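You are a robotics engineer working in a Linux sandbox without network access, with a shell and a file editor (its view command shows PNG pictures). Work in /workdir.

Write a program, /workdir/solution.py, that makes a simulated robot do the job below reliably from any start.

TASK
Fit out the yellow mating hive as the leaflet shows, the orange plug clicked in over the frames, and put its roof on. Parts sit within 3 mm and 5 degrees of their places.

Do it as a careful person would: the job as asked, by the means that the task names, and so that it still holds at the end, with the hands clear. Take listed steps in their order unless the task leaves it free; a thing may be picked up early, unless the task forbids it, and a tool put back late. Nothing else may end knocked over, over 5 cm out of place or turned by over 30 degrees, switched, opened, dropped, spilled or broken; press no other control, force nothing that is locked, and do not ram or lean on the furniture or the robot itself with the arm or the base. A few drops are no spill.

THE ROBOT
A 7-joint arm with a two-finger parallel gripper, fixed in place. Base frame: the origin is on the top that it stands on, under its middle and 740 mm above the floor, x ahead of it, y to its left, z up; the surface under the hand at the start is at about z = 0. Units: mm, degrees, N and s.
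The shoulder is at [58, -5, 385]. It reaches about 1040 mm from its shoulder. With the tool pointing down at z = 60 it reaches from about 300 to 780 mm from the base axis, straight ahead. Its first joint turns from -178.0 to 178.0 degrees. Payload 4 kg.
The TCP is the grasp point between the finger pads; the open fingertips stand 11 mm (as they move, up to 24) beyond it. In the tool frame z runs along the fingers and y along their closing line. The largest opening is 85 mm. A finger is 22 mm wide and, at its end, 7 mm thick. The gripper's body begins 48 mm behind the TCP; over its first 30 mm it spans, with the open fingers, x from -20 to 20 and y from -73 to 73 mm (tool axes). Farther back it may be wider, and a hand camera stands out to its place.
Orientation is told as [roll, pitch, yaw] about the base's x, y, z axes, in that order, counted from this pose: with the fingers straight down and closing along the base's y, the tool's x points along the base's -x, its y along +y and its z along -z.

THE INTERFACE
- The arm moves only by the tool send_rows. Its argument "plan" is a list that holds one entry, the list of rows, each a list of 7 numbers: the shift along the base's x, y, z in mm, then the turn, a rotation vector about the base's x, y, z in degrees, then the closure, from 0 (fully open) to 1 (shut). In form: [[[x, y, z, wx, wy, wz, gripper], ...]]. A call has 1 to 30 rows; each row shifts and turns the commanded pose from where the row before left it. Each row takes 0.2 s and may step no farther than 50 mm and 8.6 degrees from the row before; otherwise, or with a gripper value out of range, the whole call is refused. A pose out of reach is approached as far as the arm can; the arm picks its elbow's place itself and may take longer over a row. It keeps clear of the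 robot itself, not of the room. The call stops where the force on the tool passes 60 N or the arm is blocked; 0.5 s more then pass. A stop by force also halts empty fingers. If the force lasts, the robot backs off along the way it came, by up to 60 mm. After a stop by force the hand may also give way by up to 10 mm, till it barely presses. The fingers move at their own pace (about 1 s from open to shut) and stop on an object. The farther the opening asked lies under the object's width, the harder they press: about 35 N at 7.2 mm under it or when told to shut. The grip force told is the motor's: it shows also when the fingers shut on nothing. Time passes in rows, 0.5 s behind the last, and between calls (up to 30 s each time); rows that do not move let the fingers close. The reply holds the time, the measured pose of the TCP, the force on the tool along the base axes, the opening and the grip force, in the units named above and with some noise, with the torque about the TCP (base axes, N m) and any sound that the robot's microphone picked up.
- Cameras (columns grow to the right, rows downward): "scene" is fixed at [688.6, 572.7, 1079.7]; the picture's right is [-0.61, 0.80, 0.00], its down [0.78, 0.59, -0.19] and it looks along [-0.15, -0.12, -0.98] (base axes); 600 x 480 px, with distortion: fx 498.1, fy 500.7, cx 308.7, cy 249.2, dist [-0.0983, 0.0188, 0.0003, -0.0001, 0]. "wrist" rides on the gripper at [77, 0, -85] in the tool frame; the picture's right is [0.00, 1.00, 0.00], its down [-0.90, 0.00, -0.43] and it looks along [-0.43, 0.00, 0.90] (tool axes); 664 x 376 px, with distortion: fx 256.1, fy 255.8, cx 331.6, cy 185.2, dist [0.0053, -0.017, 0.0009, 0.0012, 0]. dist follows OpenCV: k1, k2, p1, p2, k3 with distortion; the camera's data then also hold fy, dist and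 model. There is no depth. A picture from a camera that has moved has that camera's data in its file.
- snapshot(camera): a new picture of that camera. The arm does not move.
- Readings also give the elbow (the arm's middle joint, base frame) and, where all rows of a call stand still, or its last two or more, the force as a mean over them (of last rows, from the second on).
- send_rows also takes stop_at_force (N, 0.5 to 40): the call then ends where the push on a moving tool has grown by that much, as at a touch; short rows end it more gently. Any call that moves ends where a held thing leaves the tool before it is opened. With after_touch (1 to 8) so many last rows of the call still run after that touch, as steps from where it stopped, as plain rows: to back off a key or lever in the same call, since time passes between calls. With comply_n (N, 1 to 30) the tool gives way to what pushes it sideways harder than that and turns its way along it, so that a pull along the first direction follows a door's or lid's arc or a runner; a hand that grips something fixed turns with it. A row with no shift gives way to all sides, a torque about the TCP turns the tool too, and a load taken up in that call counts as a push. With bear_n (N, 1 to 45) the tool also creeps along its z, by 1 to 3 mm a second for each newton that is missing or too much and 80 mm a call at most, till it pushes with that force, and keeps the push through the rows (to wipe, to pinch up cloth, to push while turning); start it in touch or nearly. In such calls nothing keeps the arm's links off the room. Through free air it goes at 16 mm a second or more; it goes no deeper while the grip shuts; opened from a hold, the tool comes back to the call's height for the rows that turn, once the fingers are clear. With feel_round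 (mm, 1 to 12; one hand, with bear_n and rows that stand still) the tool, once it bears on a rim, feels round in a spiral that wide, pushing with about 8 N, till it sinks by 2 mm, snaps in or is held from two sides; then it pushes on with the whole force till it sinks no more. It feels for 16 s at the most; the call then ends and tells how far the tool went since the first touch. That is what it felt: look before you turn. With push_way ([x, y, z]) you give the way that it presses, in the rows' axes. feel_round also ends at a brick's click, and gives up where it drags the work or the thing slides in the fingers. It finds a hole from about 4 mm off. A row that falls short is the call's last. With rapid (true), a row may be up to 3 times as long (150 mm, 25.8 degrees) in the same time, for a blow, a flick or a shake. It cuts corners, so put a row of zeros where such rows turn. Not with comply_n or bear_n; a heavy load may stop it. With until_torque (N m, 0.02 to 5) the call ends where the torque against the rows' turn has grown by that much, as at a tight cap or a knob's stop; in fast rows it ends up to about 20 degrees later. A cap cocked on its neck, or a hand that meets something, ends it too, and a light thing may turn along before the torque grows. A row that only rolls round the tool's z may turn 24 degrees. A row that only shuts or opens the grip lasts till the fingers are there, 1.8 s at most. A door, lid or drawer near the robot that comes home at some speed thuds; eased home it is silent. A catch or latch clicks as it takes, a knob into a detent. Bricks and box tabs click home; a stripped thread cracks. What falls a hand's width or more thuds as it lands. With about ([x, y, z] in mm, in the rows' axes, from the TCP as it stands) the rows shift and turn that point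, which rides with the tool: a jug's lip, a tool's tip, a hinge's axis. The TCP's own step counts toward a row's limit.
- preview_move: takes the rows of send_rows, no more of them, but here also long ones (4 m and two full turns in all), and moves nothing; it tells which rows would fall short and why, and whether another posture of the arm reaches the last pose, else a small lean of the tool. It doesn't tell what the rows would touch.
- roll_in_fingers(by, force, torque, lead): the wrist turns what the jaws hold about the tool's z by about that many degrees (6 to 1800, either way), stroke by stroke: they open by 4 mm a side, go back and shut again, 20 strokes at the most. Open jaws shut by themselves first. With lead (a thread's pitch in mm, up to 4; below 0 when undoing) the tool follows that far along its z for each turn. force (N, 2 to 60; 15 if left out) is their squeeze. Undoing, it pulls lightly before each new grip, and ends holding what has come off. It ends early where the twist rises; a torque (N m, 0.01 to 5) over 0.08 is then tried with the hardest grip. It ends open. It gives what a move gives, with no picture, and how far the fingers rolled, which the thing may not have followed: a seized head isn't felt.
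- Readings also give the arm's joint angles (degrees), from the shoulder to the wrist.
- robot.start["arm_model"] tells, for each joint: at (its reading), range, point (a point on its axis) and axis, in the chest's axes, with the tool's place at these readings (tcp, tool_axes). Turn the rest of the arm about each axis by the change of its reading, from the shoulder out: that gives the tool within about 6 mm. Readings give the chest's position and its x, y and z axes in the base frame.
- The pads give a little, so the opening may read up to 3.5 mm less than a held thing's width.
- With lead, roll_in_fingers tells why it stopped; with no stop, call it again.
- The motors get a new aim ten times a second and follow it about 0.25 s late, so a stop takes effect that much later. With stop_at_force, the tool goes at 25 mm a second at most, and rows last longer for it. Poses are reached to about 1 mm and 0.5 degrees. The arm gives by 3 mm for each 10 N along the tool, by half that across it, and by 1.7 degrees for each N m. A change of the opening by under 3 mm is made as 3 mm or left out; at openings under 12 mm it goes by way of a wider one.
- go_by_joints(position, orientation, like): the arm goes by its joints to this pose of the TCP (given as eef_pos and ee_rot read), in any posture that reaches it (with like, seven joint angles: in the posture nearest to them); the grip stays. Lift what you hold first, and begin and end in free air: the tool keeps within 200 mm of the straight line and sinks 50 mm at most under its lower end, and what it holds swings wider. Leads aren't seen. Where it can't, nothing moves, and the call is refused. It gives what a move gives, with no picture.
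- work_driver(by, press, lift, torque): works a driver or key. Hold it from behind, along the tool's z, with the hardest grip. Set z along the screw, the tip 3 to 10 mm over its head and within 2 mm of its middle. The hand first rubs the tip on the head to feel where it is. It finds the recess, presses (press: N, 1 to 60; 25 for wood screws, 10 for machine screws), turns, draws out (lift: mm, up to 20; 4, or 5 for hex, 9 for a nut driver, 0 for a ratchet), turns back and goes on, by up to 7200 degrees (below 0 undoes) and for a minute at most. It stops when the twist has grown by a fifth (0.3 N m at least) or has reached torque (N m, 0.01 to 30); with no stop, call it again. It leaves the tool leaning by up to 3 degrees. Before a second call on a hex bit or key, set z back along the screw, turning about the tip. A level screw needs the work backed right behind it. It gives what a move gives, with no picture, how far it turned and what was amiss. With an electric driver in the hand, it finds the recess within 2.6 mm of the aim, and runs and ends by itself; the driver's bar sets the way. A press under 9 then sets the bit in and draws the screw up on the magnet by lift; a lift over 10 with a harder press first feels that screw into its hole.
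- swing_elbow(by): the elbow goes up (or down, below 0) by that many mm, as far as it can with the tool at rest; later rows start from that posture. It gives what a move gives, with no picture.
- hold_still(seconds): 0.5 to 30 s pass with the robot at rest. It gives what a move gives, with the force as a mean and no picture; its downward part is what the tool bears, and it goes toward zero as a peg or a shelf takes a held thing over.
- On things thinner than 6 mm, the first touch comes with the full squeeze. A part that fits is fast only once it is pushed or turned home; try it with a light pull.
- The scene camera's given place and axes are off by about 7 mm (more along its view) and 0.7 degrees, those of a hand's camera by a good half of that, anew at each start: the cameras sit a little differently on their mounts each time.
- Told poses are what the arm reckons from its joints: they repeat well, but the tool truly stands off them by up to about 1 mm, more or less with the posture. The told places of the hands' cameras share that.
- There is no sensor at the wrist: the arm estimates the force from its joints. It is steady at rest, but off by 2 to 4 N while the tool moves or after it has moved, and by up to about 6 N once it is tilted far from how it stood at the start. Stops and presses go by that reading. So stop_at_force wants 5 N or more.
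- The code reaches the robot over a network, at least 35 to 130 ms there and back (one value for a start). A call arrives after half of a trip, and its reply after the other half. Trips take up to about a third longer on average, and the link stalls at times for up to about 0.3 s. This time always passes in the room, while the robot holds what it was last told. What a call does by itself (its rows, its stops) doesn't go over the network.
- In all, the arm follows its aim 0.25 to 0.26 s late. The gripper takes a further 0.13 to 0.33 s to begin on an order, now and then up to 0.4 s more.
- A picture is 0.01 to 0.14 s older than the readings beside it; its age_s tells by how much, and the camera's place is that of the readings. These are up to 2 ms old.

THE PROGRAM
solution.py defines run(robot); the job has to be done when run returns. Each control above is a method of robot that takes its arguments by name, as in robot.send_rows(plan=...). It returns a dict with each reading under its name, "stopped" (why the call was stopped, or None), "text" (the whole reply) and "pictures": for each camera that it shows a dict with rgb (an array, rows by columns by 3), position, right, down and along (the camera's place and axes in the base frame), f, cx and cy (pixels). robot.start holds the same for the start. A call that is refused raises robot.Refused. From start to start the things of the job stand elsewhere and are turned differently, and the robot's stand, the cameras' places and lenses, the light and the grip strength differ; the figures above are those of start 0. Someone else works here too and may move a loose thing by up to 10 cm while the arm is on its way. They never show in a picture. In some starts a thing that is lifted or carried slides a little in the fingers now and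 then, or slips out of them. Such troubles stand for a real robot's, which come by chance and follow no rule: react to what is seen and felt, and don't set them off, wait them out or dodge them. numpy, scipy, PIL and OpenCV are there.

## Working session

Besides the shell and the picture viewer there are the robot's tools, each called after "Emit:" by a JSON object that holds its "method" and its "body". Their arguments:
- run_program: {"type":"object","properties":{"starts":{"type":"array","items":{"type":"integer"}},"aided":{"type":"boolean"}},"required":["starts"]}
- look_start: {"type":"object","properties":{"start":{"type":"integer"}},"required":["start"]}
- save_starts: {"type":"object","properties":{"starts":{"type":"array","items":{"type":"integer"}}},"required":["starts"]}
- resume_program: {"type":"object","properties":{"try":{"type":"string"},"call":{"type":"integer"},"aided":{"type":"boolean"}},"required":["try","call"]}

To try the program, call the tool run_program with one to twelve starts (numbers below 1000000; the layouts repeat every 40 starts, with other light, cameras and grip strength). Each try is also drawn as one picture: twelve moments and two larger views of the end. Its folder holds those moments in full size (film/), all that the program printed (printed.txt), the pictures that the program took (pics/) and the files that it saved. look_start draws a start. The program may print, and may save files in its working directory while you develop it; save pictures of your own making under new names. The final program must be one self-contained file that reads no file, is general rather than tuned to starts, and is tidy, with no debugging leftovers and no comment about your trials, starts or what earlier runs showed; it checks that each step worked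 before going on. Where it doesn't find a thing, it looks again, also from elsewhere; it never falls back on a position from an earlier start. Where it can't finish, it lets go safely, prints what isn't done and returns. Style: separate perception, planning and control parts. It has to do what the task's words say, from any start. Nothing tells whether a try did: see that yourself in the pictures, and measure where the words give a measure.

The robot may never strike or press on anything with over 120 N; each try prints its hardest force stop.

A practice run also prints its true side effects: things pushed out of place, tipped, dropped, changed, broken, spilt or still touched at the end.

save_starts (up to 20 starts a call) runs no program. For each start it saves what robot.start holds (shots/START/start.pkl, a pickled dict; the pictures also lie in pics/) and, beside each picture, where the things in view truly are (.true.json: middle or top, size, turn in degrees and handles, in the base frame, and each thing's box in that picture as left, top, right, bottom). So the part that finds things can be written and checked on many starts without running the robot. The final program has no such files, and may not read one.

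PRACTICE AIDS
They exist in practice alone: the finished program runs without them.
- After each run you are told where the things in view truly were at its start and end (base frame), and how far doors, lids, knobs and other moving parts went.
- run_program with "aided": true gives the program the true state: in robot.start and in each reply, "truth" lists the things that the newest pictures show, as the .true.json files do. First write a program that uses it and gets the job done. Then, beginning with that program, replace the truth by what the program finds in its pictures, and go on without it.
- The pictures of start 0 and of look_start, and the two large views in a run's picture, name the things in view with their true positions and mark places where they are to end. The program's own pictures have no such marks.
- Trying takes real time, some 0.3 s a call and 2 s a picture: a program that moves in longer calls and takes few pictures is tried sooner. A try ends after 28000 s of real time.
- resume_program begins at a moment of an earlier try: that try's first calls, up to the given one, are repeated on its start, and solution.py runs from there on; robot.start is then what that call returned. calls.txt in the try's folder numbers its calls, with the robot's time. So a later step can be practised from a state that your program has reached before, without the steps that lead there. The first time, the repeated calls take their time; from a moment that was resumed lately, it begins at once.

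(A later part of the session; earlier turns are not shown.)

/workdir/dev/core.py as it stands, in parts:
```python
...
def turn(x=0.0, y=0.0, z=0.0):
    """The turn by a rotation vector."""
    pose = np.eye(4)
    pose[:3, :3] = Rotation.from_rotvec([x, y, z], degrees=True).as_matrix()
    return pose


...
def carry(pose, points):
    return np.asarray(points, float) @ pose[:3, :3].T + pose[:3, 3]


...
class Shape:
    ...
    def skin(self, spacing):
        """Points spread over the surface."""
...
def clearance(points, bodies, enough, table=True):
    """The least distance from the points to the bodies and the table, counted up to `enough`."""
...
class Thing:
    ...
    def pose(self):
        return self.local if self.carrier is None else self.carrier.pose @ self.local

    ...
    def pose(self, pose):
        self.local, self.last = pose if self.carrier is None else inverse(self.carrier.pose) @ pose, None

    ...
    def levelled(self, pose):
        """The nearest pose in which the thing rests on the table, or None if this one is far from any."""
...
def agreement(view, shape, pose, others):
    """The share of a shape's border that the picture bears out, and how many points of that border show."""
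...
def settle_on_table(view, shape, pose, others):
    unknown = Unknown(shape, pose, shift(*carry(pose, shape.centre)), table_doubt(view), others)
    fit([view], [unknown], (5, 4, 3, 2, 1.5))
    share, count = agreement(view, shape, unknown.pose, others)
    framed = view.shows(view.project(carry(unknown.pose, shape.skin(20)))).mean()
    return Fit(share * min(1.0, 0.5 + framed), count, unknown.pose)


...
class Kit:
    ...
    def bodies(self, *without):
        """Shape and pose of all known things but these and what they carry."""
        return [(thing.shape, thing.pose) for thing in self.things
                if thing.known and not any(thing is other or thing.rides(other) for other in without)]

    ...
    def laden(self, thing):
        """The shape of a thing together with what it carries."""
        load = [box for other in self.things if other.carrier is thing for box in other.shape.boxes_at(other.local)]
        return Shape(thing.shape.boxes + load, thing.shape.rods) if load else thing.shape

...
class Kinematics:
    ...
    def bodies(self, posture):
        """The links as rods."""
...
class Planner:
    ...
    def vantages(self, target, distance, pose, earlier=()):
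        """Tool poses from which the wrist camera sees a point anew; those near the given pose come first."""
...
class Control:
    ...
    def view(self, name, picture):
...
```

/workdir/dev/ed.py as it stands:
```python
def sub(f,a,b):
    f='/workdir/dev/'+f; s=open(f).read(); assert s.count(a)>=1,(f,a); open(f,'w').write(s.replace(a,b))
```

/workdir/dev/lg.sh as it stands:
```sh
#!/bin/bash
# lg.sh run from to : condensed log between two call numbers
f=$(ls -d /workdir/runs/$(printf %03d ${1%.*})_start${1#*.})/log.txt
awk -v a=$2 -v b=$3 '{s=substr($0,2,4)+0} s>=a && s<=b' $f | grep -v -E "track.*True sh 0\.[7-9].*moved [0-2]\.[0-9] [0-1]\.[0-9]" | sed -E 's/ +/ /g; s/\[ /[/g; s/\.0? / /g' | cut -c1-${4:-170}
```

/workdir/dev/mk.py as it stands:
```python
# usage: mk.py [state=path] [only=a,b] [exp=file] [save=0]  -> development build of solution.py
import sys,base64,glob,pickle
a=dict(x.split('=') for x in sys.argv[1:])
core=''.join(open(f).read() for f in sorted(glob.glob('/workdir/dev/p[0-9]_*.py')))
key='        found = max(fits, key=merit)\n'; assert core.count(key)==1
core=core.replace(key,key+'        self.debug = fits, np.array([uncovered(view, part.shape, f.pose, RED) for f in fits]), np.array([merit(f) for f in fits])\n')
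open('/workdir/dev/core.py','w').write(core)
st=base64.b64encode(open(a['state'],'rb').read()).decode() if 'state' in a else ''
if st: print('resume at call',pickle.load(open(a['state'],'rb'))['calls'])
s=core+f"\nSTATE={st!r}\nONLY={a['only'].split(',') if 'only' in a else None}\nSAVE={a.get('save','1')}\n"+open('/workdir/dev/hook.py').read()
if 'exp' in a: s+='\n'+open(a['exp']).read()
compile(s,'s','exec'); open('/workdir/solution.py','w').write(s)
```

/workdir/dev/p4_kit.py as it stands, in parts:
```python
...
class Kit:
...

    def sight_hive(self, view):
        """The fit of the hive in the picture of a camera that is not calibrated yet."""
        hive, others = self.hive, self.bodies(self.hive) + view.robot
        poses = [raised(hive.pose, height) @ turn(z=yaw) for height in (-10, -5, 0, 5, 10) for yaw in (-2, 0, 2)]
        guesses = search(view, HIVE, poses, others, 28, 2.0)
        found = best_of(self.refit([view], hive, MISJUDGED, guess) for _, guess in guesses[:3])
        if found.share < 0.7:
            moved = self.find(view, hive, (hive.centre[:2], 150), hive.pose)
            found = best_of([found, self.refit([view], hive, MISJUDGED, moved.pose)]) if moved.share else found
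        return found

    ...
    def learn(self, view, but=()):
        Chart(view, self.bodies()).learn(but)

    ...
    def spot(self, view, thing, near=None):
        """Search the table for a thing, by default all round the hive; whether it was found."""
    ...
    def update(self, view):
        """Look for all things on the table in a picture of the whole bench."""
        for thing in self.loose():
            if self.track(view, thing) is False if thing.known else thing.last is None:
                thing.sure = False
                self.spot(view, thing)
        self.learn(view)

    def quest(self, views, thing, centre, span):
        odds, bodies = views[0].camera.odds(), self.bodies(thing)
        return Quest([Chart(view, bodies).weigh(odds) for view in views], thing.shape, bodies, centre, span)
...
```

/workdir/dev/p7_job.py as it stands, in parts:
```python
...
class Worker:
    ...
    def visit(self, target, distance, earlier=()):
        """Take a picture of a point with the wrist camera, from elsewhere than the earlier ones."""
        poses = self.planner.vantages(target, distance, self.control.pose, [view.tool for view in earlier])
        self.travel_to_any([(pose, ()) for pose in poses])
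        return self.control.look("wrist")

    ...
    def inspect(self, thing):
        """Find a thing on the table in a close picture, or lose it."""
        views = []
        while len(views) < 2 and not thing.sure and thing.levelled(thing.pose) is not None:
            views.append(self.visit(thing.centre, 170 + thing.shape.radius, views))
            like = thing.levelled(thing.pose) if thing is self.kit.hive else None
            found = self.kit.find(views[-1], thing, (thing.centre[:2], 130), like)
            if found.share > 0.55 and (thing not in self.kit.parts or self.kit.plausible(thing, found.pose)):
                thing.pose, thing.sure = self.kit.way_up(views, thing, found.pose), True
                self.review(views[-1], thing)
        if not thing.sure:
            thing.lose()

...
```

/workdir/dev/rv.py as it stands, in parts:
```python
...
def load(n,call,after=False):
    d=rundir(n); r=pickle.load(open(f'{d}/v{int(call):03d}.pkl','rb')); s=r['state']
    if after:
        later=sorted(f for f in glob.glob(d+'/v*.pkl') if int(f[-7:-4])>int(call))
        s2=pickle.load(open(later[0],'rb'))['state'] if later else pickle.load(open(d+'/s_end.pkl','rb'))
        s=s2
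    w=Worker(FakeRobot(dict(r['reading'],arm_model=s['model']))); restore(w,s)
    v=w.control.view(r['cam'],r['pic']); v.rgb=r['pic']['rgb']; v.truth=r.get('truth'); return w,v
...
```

```bash
cd /workdir/dev; cat p5_planning.py | tail -n +331
```

```text
Stroke = collections.namedtuple("Stroke", "start end bearing cost", defaults=[20.0])


class Planner:
    """Chooses how to take a thing so that it can be brought to one of several places."""

    def __init__(self, kinematics, kit):
        self.arm, self.kit = kinematics, kit
        self.failures = []  # tool poses that have given trouble

    @staticmethod
    def lifts(thing, start, bodies):
        """The ways, as (cost, way), along which a thing can be lifted from where it is."""
        skin, own = carry(start, thing.shape.skin(6)), start[:3, 2] / max(start[2, 2], 0.1)
        ways = [(0.0, own)] * int(0.9 < start[2, 2] < 0.999) + [(0.0, UP)] + [(1.5, way) for way in SLANTS]
        enough = min(clearance(skin + UP, bodies, 1.0), 1.0) - 1.5
        free = [(cost, way) for cost, way in ways
                if all(clearance(skin + height * way, bodies, 1.0) > enough for height in (6, 15, 30, 50, HOVER))]
        return free or ways[:1]

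    def room(self, tool, width, margins, bodies, own, ways=((0.0, UP),)):
        """The best room for the hand to come to a tool pose round the body `own`, or to leave it."""
        best, shut = Room(np.inf, None, UP), hand_clearance(tool, width, bodies)
        failures = sum(within(tool, other, 30, 17) for other in self.failures)
        for margin in margins if shut >= 0.8 and failures < 3 else ():
            opening = min(width + 2 * margin, 85)
            least = min(shut, hand_clearance(tool, opening, bodies))
            for cost, way in ways if least >= 0.8 else ():
                stroke = (raised(tool, height, way) for height in (0, 12, 30, 50, HOVER))
                if all(hand_clearance(pose, opening, bodies + [own], 1.0) >= 0.8 for pose in stroke):
                    cost += 2 / least + 1.5 / margin + 3 * failures
                    best = Room(cost, opening, way) if cost < best.cost else best
                    break
            if least > 5 and best.opening:
                break
        return best

    def taking(self, thing, start, grip, bodies, ways):
        """The room for picking a thing up; a twisted grip also needs room for the thing to turn."""
        for share in (0.5, 1.0) if grip.twist else ():
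            turned = start @ turned_about(np.eye(4), grip.pinch, z=share * grip.twist)
            if clearance(carry(turned, thing.shape.skin(15)), bodies, 4.0, table=False) < 3:
                return Room(np.inf, None, UP)
        margins = (30, 20) if grip.twist else (9, 6, 4, 2.5)
        return self.room(start @ grip.before, grip.width, margins, bodies, (thing.shape, start), ways)

    def leaving(self, thing, place, grip, bodies):
        return self.room(place.pose @ grip.tool, grip.width, (6, 4, 2.5), bodies, (thing.shape, place.pose))

    def ease(self, tools, height):
        """A cost for how near the limits of reach a vertical stroke above each tool pose lies."""
        slack = np.minimum(self.arm.slack(tools), self.arm.slack(raised(tools, height)))
        cost = 6 / (np.abs(slack) + 6) + 0.8 * (1 + tools[..., 2, 2])
        return np.where((slack < 0) | (tools[..., 2, 2] > -0.3), np.inf, cost)

    def stroke(self, tool, top, router):
        """The postures in which the arm can go down to a tool pose, and up again."""
        paths, sound = self.arm.follow(self.arm.postures(top), through([top, tool, top]))
        return np.array([path[0] for path in paths[sound] if router.arm_room(path) > 0]).reshape(-1, 7)

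    def carrying(self, thing, grip, pick, way, place, bodies):
        """A cost for the arm's postures from the pick to the place, and the way if it needs no change of posture."""
        router = Router(self.arm, bodies, grip.width, (thing.shape, inverse(grip.tool)))
        put, hover = place.pose @ grip.tool, raised(pick, HOVER, way)
        postures = self.stroke(pick, hover, router)
        if not len(postures) or not len(self.stroke(put, raised(put, place.entry), router)):
            return np.inf, []
        route = router.route(postures, hover, raised(put, place.entry), [put])
        return (2.5, []) if route is None else (min(route[0] / 4, 2.0), sum(route[1], []) + [put])

    def plan(self, thing, start, places, grips):
        """The best plan to bring a thing from a pose to one of the places with one of the grips, or None."""
        bodies = self.kit.obstacles(thing)
        costs = np.array([self.ease(place.pose @ np.array([grip.tool for grip in grips]), place.entry) + place.cost
                          for place in places])
        costs += self.ease(start @ np.array([grip.before for grip in grips]), HOVER)
        costs += [grip.poorness(start, places[0].pose) for grip in grips]
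        ways, rooms, plans = self.lifts(thing, start, bodies), {}, []
        for index, number in zip(*np.unravel_index(np.argsort(costs, axis=None), costs.shape)):
            cost, grip, place = costs[index, number], grips[number], places[index]
            best = min((plan.cost for plan in plans), default=np.inf)
            if cost + 1.0 >= best or len(plans) > 12:
                break
            taking = rooms[number] = rooms.get(number) or self.taking(thing, start, grip, bodies, ways)
            if cost + taking.cost < best:
                leaving = self.leaving(thing, place, grip, bodies)
                cost += taking.cost + leaving.cost
                if cost < best:
                    strain, onward = self.carrying(thing, grip, start @ grip.before, taking.way, place, bodies)
                    if strain < np.inf:
                        plans.append(Plan(cost + strain, grip, start, place, taking, leaving, onward))
        return min(plans, key=lambda plan: plan.cost, default=None)

    def takers(self, thing, handles, hold=0):
        """The choice of grips for picking a thing up."""
        start, bodies = thing.pose, self.kit.obstacles(thing)
        ways = self.lifts(thing, start, bodies)

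        def rate(grip):
            tool = start @ grip.before
            if self.ease(tool, HOVER) < np.inf and (room := self.taking(thing, start, grip, bodies, ways)).opening:
                if len(self.stroke(tool, raised(tool, HOVER, room.way), Router(self.arm, bodies, grip.width))):
                    return self.ease(tool, HOVER) + room.cost
            return np.inf
        return Choice(grips_of(thing, handles, hold), start, rate)

    def givers(self, fitting, hold=0):
        """The choice of grips for putting a part in its seat."""
        thing, bodies, (places, grips) = fitting.thing, self.kit.obstacles(fitting.thing), self.seats(fitting, hold)

        def rate(grip):
            eases = [self.ease(place.pose @ grip.tool, place.entry) + place.cost for place in places]
            costs = (eases[i] + self.leaving(thing, places[i], grip, bodies).cost
                     for i in np.argsort(eases)[:6] if eases[i] < np.inf)
            return next((cost for cost in costs if cost < np.inf), np.inf)
        return Choice([grip for grip in grips if not grip.twist], places[0].pose, rate)

    def lodgings(self, thing, rests, choices, gap):
        """Poses on the table, `gap` clear of all else, with grips of each choice in easy reach, and those grips."""
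        start, centre, steps = thing.pose, thing.shape.centre, np.arange(-1000, 1001, 40)
        bodies, skin, margin = self.kit.obstacles(thing), thing.shape.skin(20), 0.5 * thing.shape.radius
        sites = [shift(*site) for site in thing.centre[:2] + np.array(list(itertools.product(steps, steps)))
                 if self.kit.inland(site) > margin + 10
                 and clearance(np.array([[*site, 5], [*site, 50]]), bodies, margin, table=False) >= margin]
        options, tried = [], []
        for rest in rests:
            hands = list(itertools.takewhile(len, (choice.spread(rest) for choice in choices)))
            if len(hands) < len(choices):
                continue
            turns = [turn(z=yaw) @ shift(*-carry(rest, centre)[:2]) @ rest for yaw in range(0, 360, 20)]
            poses = (np.reshape(sites, (-1, 1, 4, 4)) @ np.array(turns)).reshape(-1, 4, 4)
            costs = np.linalg.norm((poses - start)[:, :3] @ np.r_[centre, 1], axis=1) / 500
            costs += np.linalg.norm(rotvec(poses @ inverse(start)), axis=1) / 300
            for hand in hands:
                eases = np.array([self.ease(poses @ grip.tool, HOVER) + cost for grip, cost in hand.items()])
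                costs += np.minimum(np.sort(eases, axis=0)[:3], eases.min(0) + 3).mean(0)
            options += [(cost, pose, hands) for cost, pose in zip(costs, poses) if cost < np.inf]
        for _, pose, hands in sorted(options, key=lambda option: option[0]):
            if not any(within(pose, other, 50, 30) for other in tried) \
                    and clearance(carry(pose, skin), bodies, gap, table=False) >= gap:
                tried.append(pose)
                yield pose, [list(hand) for hand in hands]

    def stage(self, fitting, handles, hold):
        """A plan that lays a part down on the table where it can be taken to its seat, or None."""
        thing, places, plans = fitting.thing, self.seats(fitting, hold)[0], []
        choices = [self.takers(thing, handles, hold), self.givers(fitting, hold)]
        for pose, (takers, givers) in itertools.islice(self.lodgings(thing, thing.attitudes, choices, 20), 150):
            second = self.plan(thing, pose, places, givers)
            first = second and self.plan(thing, thing.pose, [Place(pose)], takers)
            if first:
                plans.append(first._replace(cost=first.cost + second.cost))
            if len(plans) >= 5:
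                break
        return min(plans, key=lambda plan: plan.cost, default=None)

    def choose(self, fitting, handles):
        """A plan that takes a part to its seat, or else by one of the handles to the table, or None.

        A part may slide some way in the fingers, so two moves with a deep hold are better than a shallow one.
        """
        thing = fitting.thing
        for hold in (7, 0):
            if plan := self.plan(thing, thing.pose, *self.seats(fitting, hold)) or self.stage(fitting, handles, hold):
                return plan
        return None

    @staticmethod
    def seats(fitting, hold):
        """The places at which a part may be let go, and the grips in which the camera sees it go in."""
        places = [place._replace(pose=fitting.base.pose @ place.pose, local=place.pose) for place in fitting.places]
        return places, [grip for grip in grips_of(fitting.thing, fitting.thing.handles, hold)
                        if fitting.sight((grip.tool @ WRIST_MOUNT)[:3, 3])]

    def ready_rests(self, fitting):
        """The ways of resting on the table from which a part can be taken straight to its seat."""
        givers = self.givers(fitting)
        return [rest for rest in fitting.thing.attitudes if givers.spread(rest)]

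    def clear_away(self, thing, ready):
        """A plan that lays a thing down in the open, as few turns from one of the ready rests as may be; or None."""
        start, bodies = thing.pose, self.kit.obstacles(thing)
        takers = self.takers(thing, thing.handles + thing.spares)
        tiers = [(ready, [takers])]
        for _ in range(2):
            turners = Choice([grip for grip in takers.grips if any(map(grip.suits, tiers[-1][0]))], start, lambda _: 0)
            tiers.append(([rest for rest in thing.attitudes if turners.spread(rest)], [takers, turners]))
        as_it_is = raised(start, -carry(start, thing.shape.skin(6))[:, 2].min())
        tiers += [(thing.attitudes, [takers]), ([as_it_is], [takers])]
        for (rests, choices), gap in itertools.product(tiers, (70, 45, 25)):
            for pose, (grips, *onward) in itertools.islice(self.lodgings(thing, rests, choices, gap), 40):
                if not within(pose, start, 60, 40) and all(self.handy(thing, pose, hand, bodies) for hand in onward):
                    if plan := self.plan(thing, start, [Place(pose)], grips):
                        return plan
        return None

    def handy(self, thing, pose, grips, bodies):
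        """Whether a thing can be picked up from a pose on the table with one of the grips."""
        pose = thing.squared(pose)
        return any(self.ease(pose @ grip.before, HOVER) < np.inf
                   and self.taking(thing, pose, grip, bodies, [(0.0, UP)]).cost < np.inf for grip in grips)

    def slides(self, thing, skin, bodies):
        """Free moves of some of a thing's skin that bring it more into the open and within reach, the best first."""
        kit, start, options = self.kit, thing.pose, []
        outline = skin * (1, 1, 0) + (skin[:, 2].min() + 20) * UP
        grips = Choice(grips_of(thing, thing.handles), start, lambda _: 0).spread(start)

        def plight(move):
            radius, inland = np.hypot(*(thing.centre + move)[:2]), kit.inland(thing.centre + move)
            cost = 0.3 * max(radius - 450, 0) + 0.3 * max(90 - inland, 0) + 3 * max(30 - inland, 0)
            cost += 0.08 * np.linalg.norm(move) - clearance(outline + move, bodies, 70.0, table=False)
            return cost - 50 * self.handy(thing, shift(*move) @ start, grips, bodies)

        axes = [heading(other.pose[:2, 0]) + 90 * side for other in (kit.hive, kit.rack) if other.known
                for side in range(4)]
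        for bearing in axes + list(range(0, 360, 15)):
            moves = [carry(turn(z=bearing), (length, 0, 0)) for length in range(10, 301, 10)]
            moves = list(itertools.takewhile(lambda move: clearance(skin + move + 3 * UP, bodies, 0.0) > -1.5, moves))
            options += sorted(((plight(move), move) for move in moves[2::2]), key=lambda option: option[0])[:1]
        now = plight(0 * UP)
        return [move for cost, move in sorted(options, key=lambda option: option[0]) if cost < now - 4]

    @staticmethod
    def contacts(thing, way):
        """Places for the fingertips, as (point, bearing): behind a thing to push it, or bearing on it to draw it."""
        skin, centre, side = carry(thing.pose, thing.shape.skin(4)), thing.centre, np.cross(UP, way)
        for aside, rise in itertools.product((0, -15, 15), (1.5, 10, 25, 50)):
            level = skin[:, 2].min() + rise
            ahead = skin[(np.abs((skin - centre) @ side - aside) < 9) & (skin[:, 2] > level + 2)]
            if len(ahead) and level < centre[2] + 10:
                back = ((ahead - centre) @ way).min() - 20
                yield np.r_[(centre + back * way + aside * side)[:2], level], False
        for lead in (20, 0, 35):
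            above = centre + lead * way + 200 * UP
            depth = thing.shape.cast(carry(inverse(thing.pose), above), -thing.pose[None, 2, :3])[0][0]
            if depth < np.inf:
                yield above - depth * UP, True
        yield skin[skin[:, 2] > skin[:, 2].max() - 3].mean(0), True

    def rake(self, thing, pose):
        """A stroke of the shut fingertips that moves a thing towards the open, or None."""
        bodies, everything = self.kit.obstacles(thing), self.kit.obstacles()
        longest = 70 if thing.levelled(thing.pose) is None else 130
        skin = carry(thing.pose, thing.shape.skin(8))
        top = skin[skin[:, 2] > skin[:, 2].max() - 15]
        for move in self.slides(thing, skin, bodies)[:16] + self.slides(thing, top, bodies)[:8]:
            for (point, bearing), limit in itertools.product(self.contacts(thing, unit(move)), (longest, 35)):
                stroke = unit(move) * (min(np.linalg.norm(move), limit) + 10 * (not bearing))
                for start in self.pokes(point, pose, everything, 5 * bearing)[:12]:
                    end = shift(*stroke) @ start
                    if all(hand_clearance(raised(step, 5 * bearing), 0, bodies) > 1 and self.arm.slack(step) > 0
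                           for step in through([raised(start, HOVER), start, end, raised(end, HOVER)], 15)):
                        return Stroke(start, end, bearing)
        return None

    def drag(self, thing, goal):
        """A plan that slides a thing over the table to a pose, or None."""
        bodies, skin, plans = self.kit.obstacles(thing), thing.shape.skin(12), []
        now, *gaps = (clearance(carry(pose, skin), bodies, 10.0, table=False)
                      for pose in [thing.pose] + between(thing.pose, goal, 4))
        if min(gaps) < min(now, 6) or gaps[-1] < 6 or self.kit.inland(goal[:2, 3]) < 60:
            return None
        for grip in grips_of(thing, thing.handles):
            pick, put = thing.pose @ grip.tool, goal @ grip.tool
            cost = self.ease(pick, HOVER) + self.ease(put, HOVER) + grip.cost + np.linalg.norm(grip.lever) / 100
            if cost < min((plan.cost for plan in plans), default=np.inf) and hand_clearance(put, 20, bodies) > 5:
                others = [body for body in self.kit.obstacles() if body[0] is not thing.shape]
                room = self.room(pick, grip.width, (5,), others, (thing.shape, thing.pose))
                plans.append(Plan(cost + room.cost, grip, thing.pose, Place(goal), room, room, [put]))
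        return min((plan for plan in plans if plan.cost < np.inf), key=lambda plan: plan.cost, default=None)

    def shunt(self, fitting, home, sequel):
        """A plan that slides the hive to a pose near `home` in which `sequel` finds a move for a part, or None."""
        hive, start, goals, options = self.kit.hive, self.kit.hive.pose, [], []
        seat = inverse(start) @ fitting.base.pose @ fitting.seat
        for distance, bearing, yaw in itertools.product((20, 38), range(0, 360, 45), (0, -12, 12, -23, 23)):
            goal = turned_about(home, carry(home, HIVE.centre), z=yaw)
            goal[:3, 3] += carry(turn(z=bearing), (distance, 0, 0))
            far = np.linalg.norm(((goal @ seat)[:3, 3] - self.arm.shoulder)[:2])
            goals.append((apart(goal, start) @ np.array([0.01, 0.02]) + max(far - 600, 0) / 25, goal))
        for cost, goal in sorted(goals, key=lambda option: option[0]):
            drag = self.drag(hive, goal)
            hive.pose = goal
            plan = drag and sequel()
            hive.pose = start
            if plan:
                options.append(drag._replace(cost=cost + plan.cost))
            if len(options) >= 5:
                break
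        return min(options, key=lambda plan: plan.cost, default=None)

    def peril(self, thing, site, bodies):
        """A cost for carrying a thing over a place: other things, the bench's edge and the limit of reach are near."""
        room = clearance(np.array([[*site, 5], [*site, 50], [*site, 100]]), bodies, thing.shape.radius, table=False)
        return 1.3 - max(room, 0) / thing.shape.radius + np.clip(4 - self.kit.inland(site) / 25, 0, 8) \
            + max(np.hypot(*site) - 620, 0) / 80

    def courses(self, thing, goal):
        """Safe courses for a held thing. It passes over the hive only to go in, and is turned to fit before that."""
        start, end, bodies = thing.centre, carry(goal, thing.shape.centre), self.kit.obstacles(thing)
        way, options = (end - start) * (1, 1, 0), []
        if np.linalg.norm(way) < 60:
            return []
        for along, aside in itertools.product((0, -0.2, 0.2), (0, -50, 50, -100, 100, -160, 160, -230, 230)):
            bow = along * way + aside * np.cross(UP, unit(way))
            points = parabola(start, end, bow)
            overhang = (np.abs(carry(inverse(self.kit.hive.pose), points)[:, :2]) - (105, 58)).max(1)
            perils = [self.peril(thing, point[:2], bodies) + 4 * (over < 10 < overhang[-1])
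                      for point, over in zip(points, overhang)]
            cost = np.linalg.norm(np.gradient(points[:, :2], axis=0), axis=1) @ perils
            turned = MILESTONES[np.argmax(overhang < 30)] if overhang[-1] < 0 < overhang[0] else 1
            options += [(cost, Course(bow, max(turned, 0.1)))] + [(1.5 * cost, Course(bow, 1))] * int(turned < 1)
        return [course for _, course in sorted(options, key=lambda option: option[0])]

    def vantages(self, target, distance, pose, earlier=()):
        """Tool poses from which the wrist camera sees a point anew; those near the given pose come first."""
        bodies, options, gaze = self.kit.obstacles(self.kit.hand), [], unit(np.array([-0.25, 0, 1]))
        for yaw, tilt in itertools.product(range(0, 360, 20), (-15, 0, 15, 30, 45)):
            tool = turn(z=yaw) @ turn(y=tilt) @ TOOL_DOWN
            sight = tool[:3, :3] @ gaze
            tool[:3, 3] = target - distance * sight - tool[:3, :3] @ WRIST_MOUNT[:3, 3]
            if self.arm.slack(tool) > 5:
                beam = target - np.linspace(0.3, 1, 20)[:, None] * distance * sight
                cost = apart(tool, pose)[1] / 150 + 3 * (1 + sight[2]) + 20 / self.arm.slack(tool)
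                cost += sum(2 * (apart(tool, other)[1] < 55) + 2 * (other[:3, :3] @ gaze @ sight > 0.92)
                            for other in earlier)
                options.append((cost + 2 * (clearance(beam, bodies, 25.0) < 20), tool))
        options.sort(key=lambda option: option[0])
        return [tool for _, tool in options if hand_clearance(tool, 85, bodies, 30.0) >= 25]

    def pokes(self, point, pose, bodies, spare):
        """Tool poses, the easiest first, that have the shut fingertips at a point and are free `spare` mm higher."""
        options = []
        for yaw, tilt in itertools.product(range(0, 360, 20), range(-40, 41, 10)):
            edge = shift(-11 * np.sign(tilt), 0, -fingertip(0))
            tool = shift(*point) @ turn(z=yaw) @ TOOL_DOWN @ turn(y=-tilt) @ edge
            cost = self.ease(tool, 40) + abs(tilt) / 20 + apart(tool, pose)[1] / 200
            if cost < np.inf and hand_clearance(raised(tool, spare), 0, bodies) > 1 + 0.4 * spare:
                options.append((cost, tool))
        return [tool for _, tool in sorted(options, key=lambda option: option[0])]
```

```bash
cd /workdir/dev; python mk.py only=survey,gate,feeder,excluder
```

```text
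(no output)
```

Emit:
{"method": "run_program", "body": {"starts": [99], "aided": true}}

```text
start 99: the program ran to its end; ended at 459 s after 267 calls; force stops 0; side effects: none; picture: runs/037_start99/film.png
truly, at the start (base frame, mm): yellow mating hive middle [454.0, 451.0, 57.0], turned 11.0 degrees; little comb frame middle [278.0, 445.0, 51.0], turned 179.0 degrees; little comb frame middle [238.0, 445.0, 51.0], turned 179.0 degrees; little comb frame middle [198.0, 446.0, 51.0], turned 179.0 degrees; little comb frame middle [158.0, 447.0, 51.0], turned 179.0 degrees; white queen excluder middle [120.0, 447.0, 55.0], turned 179.0 degrees; red entrance gate middle [59.0, 543.0, 3.0], turned 18.0 degrees; blue bee feeder middle [376.0, 265.0, 45.0], turned 57.0 degrees; plywood crown board middle [846.0, 284.0, 12.0], turned -175.0 degrees; tin hive roof middle [743.0, 477.0, 31.0], turned -180.0 degrees; orange cell plug middle [9.0, 440.0, 14.0], turned 23.0 degrees; slotted frame holder middle [182.0, 446.0, 15.0], turned 179.0 degrees; wooden plug rest middle [180.0, 245.0, 12.0], turned 180.0 degrees
truly, at the end (base frame, mm): yellow mating hive middle [454.0, 451.0, 57.0], turned 11.0 degrees; little comb frame middle [280.0, 416.0, 51.0], turned -178.0 degrees; little comb frame middle [238.0, 441.0, 51.0], turned -179.0 degrees; little comb frame middle [198.0, 440.0, 51.0], turned -178.0 degrees; little comb frame middle [158.0, 440.0, 51.0], turned -179.0 degrees; white queen excluder middle [114.0, 425.0, 70.0], turned -179.0 degrees; red entrance gate middle [416.0, 373.0, 52.0], turned 11.0 degrees; blue bee feeder middle [528.0, 481.0, 57.0], turned 11.0 degrees; plywood crown board middle [846.0, 284.0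, 12.0], turned -175.0 degrees; tin hive roof middle [743.0, 477.0, 31.0], turned -180.0 degrees; orange cell plug middle [9.0, 440.0, 14.0], turned 23.0 degrees; slotted frame holder middle [183.0, 439.0, 15.0], turned -178.0 degrees; wooden plug rest middle [180.0, 245.0, 12.0], turned 180.0 degrees
[ 57  101s]  > hunt frame 2
[160  275s]  > shunt excluder
[162  282s]  > free excluder
[179  315s]  > hunt excluder
[201  398s] TROUBLE there is no free way
[204  405s] TROUBLE there is no free way
[207  408s] TROUBLE there is no free way
[211  413s] TROUBLE there is no free way
[214  414s] TROUBLE there is no free way
[217  417s] TROUBLE there is no free way
[220  420s] TROUBLE there is no free way
[223  422s] TROUBLE there is no free way
[226  425s] TROUBLE there is no free way
[229  428s] TROUBLE there is no free way
[232  430s] TROUBLE there is no free way
[235  433s] TROUBLE there is no free way
[238  435s] TROUBLE there is no free way
[241  437s] TROUBLE there is no free way
[244  440s] TROUBLE there is no free way
[247  442s] TROUBLE there is no free way
[250  445s] TROUBLE there is no free way
[253  447s] TROUBLE there is no free way
[256  449s] TROUBLE there is no free way
[259  452s] TROUBLE there is no free way
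[262  454s] TROUBLE there is no free way
[265  457s] TROUBLE there is no free way
Stopped: there is no free way. Not done: excluder.
[267  459s] END cpu 187 shots 60
```

```bash
cd /workdir/dev; ./lg.sh 37.99 14 62 190; echo ......; ./lg.sh 37.99 138 208 150 | grep -v "track" | head -70
```

```text
[15 27s] > inspect gate
[18 33s] find gate W sh 0.89 n 161 [58.3 542.3 3.6] 
[18 33s] plan gate None 
[18 33s] stage gate cost 12.3 w50 gc1.6 tw0 open 68/62 way [0 0 1.] tilt 16->16 entry 30 (3.3s)
[18 33s] > pinch gate
[21 42s] swing [0.8 -0.8 1.8 -0 -1.4 -0.5 1.2]
[32 58s] set_opening width 50 F [0.1, 1.9, -0.2] 
[33 61s] > lay_down 
[36 68s] feel off [0.1 -2.3 -3.1 -0.4 -0 -0 ] slack 202 
[39 69s] gauge gate True pick 0 sh 0.96 dpart [-0.3 0.3 -0.2 0.6 0.2 0.1] in hive [-251.4 135.2 32.7 58.6 -59.4 -76 ] TRUE[1.1 0.2 -1.2] 
[48 80s] > inspect gate
[51 84s] find gate W sh 0.92 n 172 [138.6 542.4 3.7] 
[51 84s] track rack W False sh 0.20 n 165 moved 0 0 (1.7s)
[51 84s] > doubt rack
[51 84s] track frame 1 W True sh 0.64 n 217 moved 0.6 2.1 local [-59.8 0.7 94.1 -0.1 0.1 2.1] TRUE[0.5 -6.9 -0.1] 
[51 84s] track frame 2 W True sh 0.60 n 295 moved 1.1 2.3 local [-19.8 -0.6 94.3 -0.6 0.2 2.2] TRUE[0.6 -4.7 -0.4] 
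[51 84s] plan gate cost 8.3 w50 gc1.9 tw0 open 68/62 way [0 0 1.] tilt 41->28 entry 80 
[51 84s] > pinch gate
[55 97s] track rack W False sh 0.22 n 102 moved 0 0 (2.0s)
[55 97s] > doubt rack
[55 97s] track frame 1 W None sh 0.32 n 246 moved 0 0 local [-59.8 0.7 94.1 -0.1 0.1 2.1] TRUE[0.5 -6.9 -0.1] 
[55 97s] track frame 2 W False sh 0.21 n 44 moved 0 0 local [-19.8 -0.6 94.3 -0.6 0.2 2.2] TRUE[0.6 -4.7 -0.4] 
[55 97s] > doubt frame 2
[57 101s] > hunt frame 2
[57 101s] > examine 
[61 107s] track crown board W None sh 0.00 n 0 moved 0 0 TRUE[-1.3 0.2 0 ] 
[61 107s] track rack W True sh 0.23 n 120 moved 3.4 2.4 
[61 107s] track roof W None sh 0.00 n 0 moved 0 0 TRUE[-0.1 -0.4 -0 ] 
[61 107s] track leaflet W True sh 0.85 n 36 moved 6.3 0.8 
[61 107s] track plug W None sh 0.00 n 0 moved 0 0 TRUE[-0.9 1 0.2] 
......
[143 249s] gauge feeder True pick 0 sh 0.96 dpart [0.2 -0 -0 -0 -0.1 -0 ] in hive [79.2 -0.8 97 -0.2 -0.3 -0 ] TRUE[-0.3 -0.4 -1.3] 
[150 262s] gauge feeder True pick 0 sh 0.92 dpart [-0.2 -0.2 -0.2 -0.2 0.1 -0.1] in hive [78 0.7 12.4 -0 0.1 0.3] TRUE[0.6 -0.7 -0.5] 
[152 267s] > verify feeder
[154 268s] == excluder cpu 92
[156 269s] > inspect rack
[160 275s] find rack W sh 0.68 n 687 [254.7 441.3 15.4] (2.3s)
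[160 275s] plan excluder None 
[160 275s] stage excluder None 
[160 275s] plan excluder None 
[160 275s] stage excluder None 
[160 275s] > shunt excluder
[160 275s] shunt None 
[162 282s] plan excluder None 
[162 282s] stage excluder None 
[162 282s] plan excluder None 
[162 282s] stage excluder None 
[162 282s] plan excluder None 
[162 282s] stage excluder None 
[162 282s] plan excluder None 
[162 282s] stage excluder None 
[162 282s] > free excluder
[162 282s] clear_away excluder None (2.6s)
[162 282s] rake (array([289.5, 442.3, 121.9]), array([291.3, 372.3, 121.9])) (3.0s)
[163 294s] set_opening width 0 F [0.5, -0.6, 0.0] 
[173 302s] ! send_rows {'stop_at_force': 5} stopped in row 14: touch [] F [-0.6, 1.5, 1.0] z 117.5
[179 315s] > hunt excluder
[179 315s] > examine 
[189 336s] seek frame 4 sh 0.81 n 542 at [279.3 415.7 50.7] up [0.0, 0.0, 1.0] TRUE[0.7 0.3 0.3] (9.3s)
[189 336s] seek excluder none (7.9s)
[189 336s] seek excluder none (8.0s)
[192 368s] seek excluder none (5.8s)
[196 381s] seek excluder none (8.5s)
[201 398s] find excluder S sh 0.53 n 95 [1029.6 600.4 62.2] (5.1s)
[201 398s] > inspect excluder
[201 398s] TROUBLE there is no free way
[204 405s] > inspect excluder
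[204 405s] TROUBLE there is no free way
[207 408s] > inspect excluder
[207 408s] TROUBLE there is no free way
```

```bash
cd /workdir/dev; cat lg.sh; grep -n -E "rack|excluder|frame" ../runs/037_start99/log.txt | head -30 | cut -c1-200; cat rv.py | head -40
```

```text
#!/bin/bash
# lg.sh run from to : condensed log between two call numbers
f=$(ls -d /workdir/runs/$(printf %03d ${1%.*})_start${1#*.})/log.txt
awk -v a=$2 -v b=$3 '{s=substr($0,2,4)+0} s>=a && s<=b' $f | grep -v -E "track.*True sh 0\.[7-9].*moved [0-2]\.[0-9] [0-1]\.[0-9]" | sed -E 's/ +/ /g; s/\[ /[/g; s/\.0? / /g' | cut -c1-${4:-170}
5:[  2    1s]   find rack S sh 0.83 n 463 [257.1 442.3  15. ] (2.4s)
20:[ 18   33s]   track gate W True sh 0.89 n 161.0 moved 0.0 0.0 TRUE[ 0.7  0.7 -0.6] 
25:[ 24   49s]   track gate W True sh 0.97 n 168.0 moved 0.6 0.1 TRUE[ 0.9  0.9 -1.1] 
32:[ 51   84s]   track rack W False sh 0.20 n 165.0 moved 0.0 0.0 (1.7s)
33:[ 51   84s]  > doubt rack
34:[ 51   84s]   track gate W True sh 0.92 n 172.0 moved 0.0 0.0 TRUE[ 0.4 -0.4 -0.7] 
35:[ 51   84s]   track frame 1 W True sh 0.64 n 217.0 moved 0.6 2.1 local [-59.8   0.7  94.1  -0.1   0.1   2.1] TRUE[ 0.5 -6.9 -0.1] 
36:[ 51   84s]   track frame 2 W True sh 0.60 n 295.0 moved 1.1 2.3 local [-19.8  -0.6  94.3  -0.6   0.2   2.2] TRUE[ 0.6 -4.7 -0.4] 
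39:[ 55   97s]   track rack W False sh 0.22 n 102.0 moved 0.0 0.0 (2.0s)
40:[ 55   97s]  > doubt rack
41:[ 55   97s]   track gate W True sh 0.88 n 137.0 moved 0.3 0.1 TRUE[ 0.2 -0.2 -0.6] 
42:[ 55   97s]   track frame 1 W None sh 0.32 n 246.0 moved 0.0 0.0 local [-59.8   0.7  94.1  -0.1   0.1   2.1] TRUE[ 0.5 -6.9 -0.1] 
43:[ 55   97s]   track frame 2 W False sh 0.21 n 44.0 moved 0.0 0.0 local [-19.8  -0.6  94.3  -0.6   0.2   2.2] TRUE[ 0.6 -4.7 -0.4] 
44:[ 55   97s]  > doubt frame 2
45:[ 57  101s]  > hunt frame 2
47:[ 61  107s]   track hive W True sh 0.86 n 177.0 moved 0.5 0.1 TRUE[ 0.1 -0.4  0. ] 
48:[ 61  107s]   track feeder W True sh 0.91 n 62.0 moved 0.3 0.3 TRUE[-1.4  0.6  0. ] 
49:[ 61  107s]   track crown board W None sh 0.00 n 0.0 moved 0.0 0.0 TRUE[-1.3  0.2  0. ] 
50:[ 61  107s]   track rack W True sh 0.23 n 120.0 moved 3.4 2.4 
51:[ 61  107s]   track roof W None sh 0.00 n 0.0 moved 0.0 0.0 TRUE[-0.1 -0.4 -0. ] 
52:[ 61  107s]   track leaflet W True sh 0.85 n 36.0 moved 6.3 0.8 
53:[ 61  107s]   track gate W True sh 0.92 n 123.0 moved 0.3 0.2 TRUE[ 0.4 -0.  -0.7] 
54:[ 61  107s]   track plug W None sh 0.00 n 0.0 moved 0.0 0.0 TRUE[-0.9  1.   0.2] 
55:[ 61  107s]   track plug rest W True sh 0.90 n 102.0 moved 1.3 0.0 TRUE[ 0.  -1.1 -0.1] 
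56:[ 65  114s]   track hive W True sh 0.88 n 297.0 moved 0.2 0.2 TRUE[ 0.1 -0.2 -0.1] 
57:[ 65  114s]   track feeder W True sh 0.87 n 55.0 moved 0.8 0.1 TRUE[-0.6  0.8 -0. ] 
58:[ 65  114s]   track crown board W None sh 0.00 n 0.0 moved 0.0 0.0 TRUE[-1.3  0.2  0. ] 
59:[ 65  114s]   track rack W True sh 0.59 n 111.0 moved 2.1 0.5 
60:[ 65  114s]   track roof W True sh 0.72 n 44.0 moved 3.9 1.6 TRUE[ 2.  -3.7  0. ] 
61:[ 65  114s]   track leaflet W None sh 0.00 n 0.0 moved 0.0 0.0 TRUE[  1.8 -28.5   1.1] 
# replay helpers: saved snapshots of a try
from tv import *
import os,zlib
def rundir(n):
    a=str(n).split('.'); return glob.glob(f'/workdir/runs/{int(a[0]):03d}_start'+(a[1] if len(a)>1 else '*'))[0]
class FakeRobot:
    def __init__(s,r): s.start=r
def load(n,call,after=False):
    d=rundir(n); r=pickle.load(open(f'{d}/v{int(call):03d}.pkl','rb')); s=r['state']
    if after:
        later=sorted(f for f in glob.glob(d+'/v*.pkl') if int(f[-7:-4])>int(call))
        s2=pickle.load(open(later[0],'rb'))['state'] if later else pickle.load(open(d+'/s_end.pkl','rb'))
        s=s2
    w=Worker(FakeRobot(dict(r['reading'],arm_model=s['model']))); restore(w,s)
    v=w.control.view(r['cam'],r['pic']); v.rgb=r['pic']['rgb']; v.truth=r.get('truth'); return w,v
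def restore(w,s):
    k=w.kit; allt=k.things+[k.hand]
    if len(s['things'])<len(k.things): allt=k.things[:len(s['things'])]+[k.hand]
    for t,(l,c,*m) in zip(k.things,s['things']): t.local,t.carrier=l,None if c is None else allt[c]; t.sure,t.last=m or (True,None)
    k.bench=s['bench']
    for t,x in zip(k.things,s.get('seats',[t.seat if t.carrier is k.rack else None for t in k.things])): t.seat=x
    for n,(e,g,*c) in s['cams'].items(): m=w.control.cameras[n]; m.error[:]=e; m.greys=g; m.calibrated=c[0] if c else e.any(); m.correct()
    [setattr(allt[i],'hints',p) for i,p in s.get('hints',{}).items()]; [w.control.cameras[n].palette.__setitem__(slice(None),np.frombuffer(zlib.decompress(p),np.float16).reshape((-1,)+SHADES)) for n,p in s.get('pal',{}).items()]; w.held=None if s['held'] is None else allt[s['held']]
def thing_of(k,name): return k.frames[int(name[-1])-1] if name[-1].isdigit() else getattr(k,name)
def where(t): return t.centre if t.known else carry(t.last,t.shape.centre)
def crop(v,im,point,half,s):
    u=(v.project(np.array(point,float))+.5)*s; h=int(half*s); im=np.pad(im,((h,h),(h,h),(0,0)))
    a,b=np.clip(u.astype(int),0,np.array(im.shape[1::-1])-2*h); return im[b:b+2*h,a:a+2*h]
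def save(ims,cols,name='a.png'):
    h=max(i.shape[0] for i in ims); w=max(i.shape[1] for i in ims)
    ims=[np.pad(i,((0,h-i.shape[0]),(0,w-i.shape[1]),(0,0))) for i in ims]
    while len(ims)%cols: ims.append(np.zeros_like(ims[0]))
    cv2.imwrite('/workdir/view/'+name,np.vstack([np.hstack(ims[i:i+cols]) for i in range(0,len(ims),cols)]))
if __name__=='__main__':
    # rv.py run scale cols thing|- half calls...   (suffix a: state after, r: raw)
    n,s,cols,name,half=sys.argv[1],float(sys.argv[2]),int(sys.argv[3]),sys.argv[4],int(sys.argv[5]); ims=[]
    for c in sys.argv[6:]:
        if ':' in c: n,c=c.split(':')
        w,v=load(n,c.rstrip('argt'),'a' in c)
        if 'g' in c: print(c,w.kit.gauge(v,w.held),w.held.local[:3,3])
```

```bash
cd /workdir/dev; export OMP_NUM_THREADS=1; cat > w1.py <<'E'
from rv import *
import sys
out=[]
for d in sorted(glob.glob('/workdir/runs/03[2457]_start*')):
    n=str(int(d.split('/')[-1][:3]))+'.'+d.split('start')[1]
    for f in sorted(glob.glob(d+'/v*.pkl')):
        c=int(f[-7:-4])
        w,v=load(n,c); k=w.kit
        if not k.rack.known: continue
        if k.excluder.carrier is not k.rack: break
        shape,others=k.laden(k.rack),k.bodies(k.rack)+v.robot
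        f0=settle_on_table(v,shape,k.rack.levelled(k.rack.pose),others) if k.rack.levelled(k.rack.pose) is not None else None
        if f0 is None or f0.count<25: continue
        a=[agreement(v,shape,f0.pose@turn(z=y),others) for y in (0,180)]
        g=[(s-0.4)*c_ for s,c_ in a]
        out.append((n,c,'W' if v.tool is not None else 'S',round(f0.share,2),round(g[0]-g[1]),a[0][1],a[1][1]))
pickle.dump(out,open('/tmp/w1.pkl','wb'))
o=[x for x in out if x[0]!='37.99']
for cam in 'SW':
    g=np.array([x[4] for x in o if x[2]==cam and x[3]>0.45]); print(cam,len(g),np.percentile(g,[0,1,5,25,50,75,100]))
print(sorted([x for x in o],key=lambda x:x[4])[:14])
print([x[1:] for x in out if x[0]=='37.99'])
E
timeout 550 python w1.py
```

```text
S 152 [  8.    10.    16.55  31.5   63.    81.5  128.  ]
W 331 [-26.   -6.8  17.   71.  112.  156.5 661. ]
[('32.70', 28, 'W', np.float64(0.16), -65, 484, 30), ('34.86', 18, 'W', np.float64(0.63), -26, 693, 660), ('32.67', 11, 'W', np.float64(0.35), -21, 535, 577), ('32.70', 140, 'W', np.float64(0.71), -16, 925, 999), ('32.72', 8, 'W', np.float64(0.09), -15, 237, 200), ('32.74', 286, 'W', np.float64(0.63), -12, 927, 971), ('32.67', 34, 'W', np.float64(0.14), -10, 140, 89), ('34.81', 11, 'W', np.float64(0.41), -10, 598, 643), ('32.67', 137, 'W', np.float64(0.69), -8, 948, 1023), ('32.67', 46, 'W', np.float64(0.33), -7, 1004, 744), ('34.77', 8, 'W', np.float64(0.14), -7, 135, 85), ('34.80', 8, 'W', np.float64(0.12), -7, 128, 84), ('34.85', 15, 'S', np.float64(0.17), -5, 652, 620), ('32.64', 102, 'W', np.float64(0.84), -4, 486, 559)]
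[(8, 'W', np.float64(0.84), -11, 327, 282), (11, 'W', np.float64(0.89), 3, 384, 342), (13, 'S', np.float64(0.8), -63, 511, 594), (15, 'S', np.float64(0.81), -60, 511, 595), (18, 'W', np.float64(0.6), -208, 565, 623), (24, 'W', np.float64(0.2), -52, 108, 163), (39, 'W', np.float64(0.33), 56, 1394, 1306), (48, 'S', np.float64(0.83), -18, 510, 552), (51, 'W', np.float64(0.51), 108, 1039, 1224), (55, 'W', np.float64(0.37), 23, 469, 408), (57, 'S', np.float64(0.8), -32, 405, 480), (61, 'W', np.float64(0.57), 29, 716, 903), (65, 'W', np.float64(0.6), -6, 763, 861), (69, 'W', np.float64(0.62), 34, 807, 813), (74, 'W', np.float64(0.33), 2, 414, 491), (92, 'W', np.float64(0.73), 64, 226, 252), (97, 'W', np.float64(0.7), 86, 263, 302), (103, 'W', np.float64(0.64), 54, 258, 269), (110, 'W', np.float64(0.65), 74, 260, 271), (114, 'W', np.float64(0.67), 83, 260, 299), (116, 'S', np.float64(0.83), 10, 175, 254), (120, 'W', np.float64(0.64), 122, 421, 642), (156, 'S', np.float64(0.76), -6, 335, 402), (160, 'W', np.float64(0.67), 56, 677, 554), (162, 'S', np.float64(0.78), -4, 247, 285)]
```

```bash
cd /workdir/dev; export OMP_NUM_THREADS=1; python - <<'E'
from ed import sub
sub('p4_kit.py','''    def sight_hive(self, view):
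''','''    def orient_rack(self, view):
        """A full rack looks much the same when turned end for end: turn it if the picture speaks for that."""
        rack, bodies, gains = self.rack, self.bodies(self.rack), []
        shape = self.laden(rack)
        fitted = settle_on_table(view, shape, rack.pose, bodies + view.robot).pose
        for pose in (fitted, fitted @ turn(z=180)):
            share, count = agreement(view, shape, pose, bodies + view.robot)
            overlap = clearance(carry(pose, shape.skin(6)), bodies, 0.0, table=False) < -4
            gains.append((share - 0.4) * count - 15 * overlap)
        if gains[1] > gains[0] + 8:
            rack.pose, rack.sure = fitted @ turn(z=180), False

    def sight_hive(self, view):
''')
sub('p4_kit.py','''                self.spot(view, thing)
        self.learn(view)
''','''                self.spot(view, thing)
        if self.rack.known and self.excluder.carrier is self.rack:
            self.orient_rack(view)
        self.learn(view)
''')
sub('p7_job.py','''        views = []
        while len(views) < 2 and not thing.sure and thing.levelled(thing.pose) is not None:
            views.append(self.visit(thing.centre, 170 + thing.shape.radius, views))
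            like = thing.levelled(thing.pose) if thing is self.kit.hive else None
''','''        views, distance = [], 170 + thing.shape.radius
        while len(views) < 2 and not thing.sure and thing.levelled(thing.pose) is not None \\
                and self.planner.vantages(thing.centre, distance, self.control.pose):
            views.append(self.visit(thing.centre, distance, views))
            like = thing.levelled(thing.pose) if thing in (self.kit.hive, self.kit.rack) else None
''')
E
python mk.py; ls ../shots | sort -n | tr '\n' ' '; ls ../shots/1; sed -n 1,30p tv.py
```

```text
0 1 2 3 4 5 6 7 8 9 10 11 12 13 14 15 16 17 18 19 20 21 22 23 24 25 26 27 28 29 30 31 32 33 34 35 36 37 38 39 pics
start.pkl
import pickle,json,time,sys,glob
from core import *
import meas
np.set_printoptions(precision=2,suppress=True,linewidth=170)
def hand(tool,w): return [(finger_shape(round(w)),tool),(palm_shape(round(w)),tool)]
def xview(run,name,cam,camname='wrist'):
    p=meas.load(run,name,camname); r=pickle.load(open(f'/workdir/runs/{run}/x_{name}.pkl','rb')); w=r.get('gripper_width',85)
    v=View(p,cam,hand(p['tool'],w)[:1],p['tool'] if camname=='wrist' else None); v.rgb=p['rgb']; v.name=p['name']; v.p=p; v.w=w
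    return v
GATE_LYING=shift(z=2.9)@turn(x=75.56)
def true_things(th):
    out=[]
    for t in th:
        n=t['name'].split()[-1]; c=t['centre']; Z=turn(z=t['yaw']); P=shift(*c)@Z
        if n=='hive': out.append((n,HIVE,P@shift(0,15,-57)))
        if n=='frame': out.append((n,FRAME,P@shift(z=43)))
        if n=='excluder': out+= [(n,EXCLUDER,P@shift(z=47.3)),('rack',RACK,P@shift(-98,0,-c[2]))]
        if n=='gate': out.append((n,GATE,shift(c[0],c[1],3.5)@Z@turn(x=75.56)@shift(0,9.5,-40)))
        if n=='feeder': out.append((n,FEEDER,P@shift(z=-45)))
        if n=='board': out.append((n,BOARD,P@shift(z=-c[2])))
        if n=='roof': out.append((n,ROOF,P@shift(z=-31)))
        if n=='plug': out.append((n,PLUG,P@turn(y=90)@shift(z=1.5)))
        if n=='rest': out.append((n,REST,P@shift(z=-12)))
        if n=='leaflet': out.append((n,LEAFLET,P@shift(0,-103,-133)@LEAFLET_LEAN))
    return out
def draw(v,bodies,others=(),s=2,rgb=None):
    im=cv2.resize((v.rgb if rgb is None else rgb)[:,:,::-1],None,fx=s,fy=s,interpolation=cv2.INTER_CUBIC)
    for i,(sh,P) in enumerate(bodies):
        o=Outline(v,sh,P,[b for j,b in enumerate(bodies) if j!=i]+list(others)+v.robot,spacing=8/s)
        if not len(o.uv): continue
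```

Emit:
{"method": "save_starts", "body": {"starts": [99,200,201,202,203,204,205,206,207,208,209,210,211,212,213,214,215,216,217,218]}}

```text
shots/99: start.pkl, pics/000_scene.true.json, pics/000_wrist.true.json
shots/200: start.pkl, pics/000_scene.true.json, pics/000_wrist.true.json
shots/201: start.pkl, pics/000_scene.true.json, pics/000_wrist.true.json
shots/202: start.pkl, pics/000_scene.true.json, pics/000_wrist.true.json
shots/203: start.pkl, pics/000_scene.true.json, pics/000_wrist.true.json
shots/204: start.pkl, pics/000_scene.true.json, pics/000_wrist.true.json
shots/205: start.pkl, pics/000_scene.true.json, pics/000_wrist.true.json
shots/206: start.pkl, pics/000_scene.true.json, pics/000_wrist.true.json
shots/207: start.pkl, pics/000_scene.true.json, pics/000_wrist.true.json
shots/208: start.pkl, pics/000_scene.true.json, pics/000_wrist.true.json
shots/209: start.pkl, pics/000_scene.true.json, pics/000_wrist.true.json
shots/210: start.pkl, pics/000_scene.true.json, pics/000_wrist.true.json
shots/211: start.pkl, pics/000_scene.true.json, pics/000_wrist.true.json
shots/212: start.pkl, pics/000_scene.true.json, pics/000_wrist.true.json
shots/213: start.pkl, pics/000_scene.true.json, pics/000_wrist.true.json
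shots/214: start.pkl, pics/000_scene.true.json, pics/000_wrist.true.json
shots/215: start.pkl, pics/000_scene.true.json, pics/000_wrist.true.json
shots/216: start.pkl, pics/000_scene.true.json, pics/000_wrist.true.json
shots/217: start.pkl, pics/000_scene.true.json, pics/000_wrist.true.json
shots/218: start.pkl, pics/000_scene.true.json, pics/000_wrist.true.json
```

Emit:
{"method": "save_starts", "body": {"starts": [219,220,221,222,223,224,225,226,227,228,229,230,231,232,233,234,235,237,238,239]}}

```text
shots/219: start.pkl, pics/000_scene.true.json, pics/000_wrist.true.json
shots/220: start.pkl, pics/000_scene.true.json, pics/000_wrist.true.json
shots/221: start.pkl, pics/000_scene.true.json, pics/000_wrist.true.json
shots/222: start.pkl, pics/000_scene.true.json, pics/000_wrist.true.json
shots/223: start.pkl, pics/000_scene.true.json, pics/000_wrist.true.json
shots/224: start.pkl, pics/000_scene.true.json, pics/000_wrist.true.json
shots/225: start.pkl, pics/000_scene.true.json, pics/000_wrist.true.json
shots/226: start.pkl, pics/000_scene.true.json, pics/000_wrist.true.json
shots/227: start.pkl, pics/000_scene.true.json, pics/000_wrist.true.json
shots/228: start.pkl, pics/000_scene.true.json, pics/000_wrist.true.json
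shots/229: start.pkl, pics/000_scene.true.json, pics/000_wrist.true.json
shots/230: start.pkl, pics/000_scene.true.json, pics/000_wrist.true.json
shots/231: start.pkl, pics/000_scene.true.json, pics/000_wrist.true.json
shots/232: start.pkl, pics/000_scene.true.json, pics/000_wrist.true.json
shots/233: start.pkl, pics/000_scene.true.json, pics/000_wrist.true.json
shots/234: start.pkl, pics/000_scene.true.json, pics/000_wrist.true.json
shots/235: start.pkl, pics/000_scene.true.json, pics/000_wrist.true.json
shots/237: start.pkl, pics/000_scene.true.json, pics/000_wrist.true.json
shots/238: start.pkl, pics/000_scene.true.json, pics/000_wrist.true.json
shots/239: start.pkl, pics/000_scene.true.json, pics/000_wrist.true.json
```

```bash
cd /workdir; ls shots/pics | head -8; ls shots/200; python -c "
import pickle;s=pickle.load(open('shots/200/start.pkl','rb'));print(s.keys())"; ls shots/pics | grep -E "^0*200|_200" | head; head -c 600 $(ls shots/pics/*true.json | tail -1)
```

```text
pics
start.pkl
dict_keys(['stopped', 'text', 'time', 'eef_pos', 'ee_rot', 'force', 'wrist_torque', 'gripper_width', 'gripper_force', 'joint angles', 'elbow', 'chest position', 'chest axes', 'pictures', 'arm_model'])ls: cannot access 'shots/pics': No such file or directory
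ls: cannot access 'shots/pics': No such file or directory
ls: cannot access 'shots/pics/*true.json': No such file or directory
```

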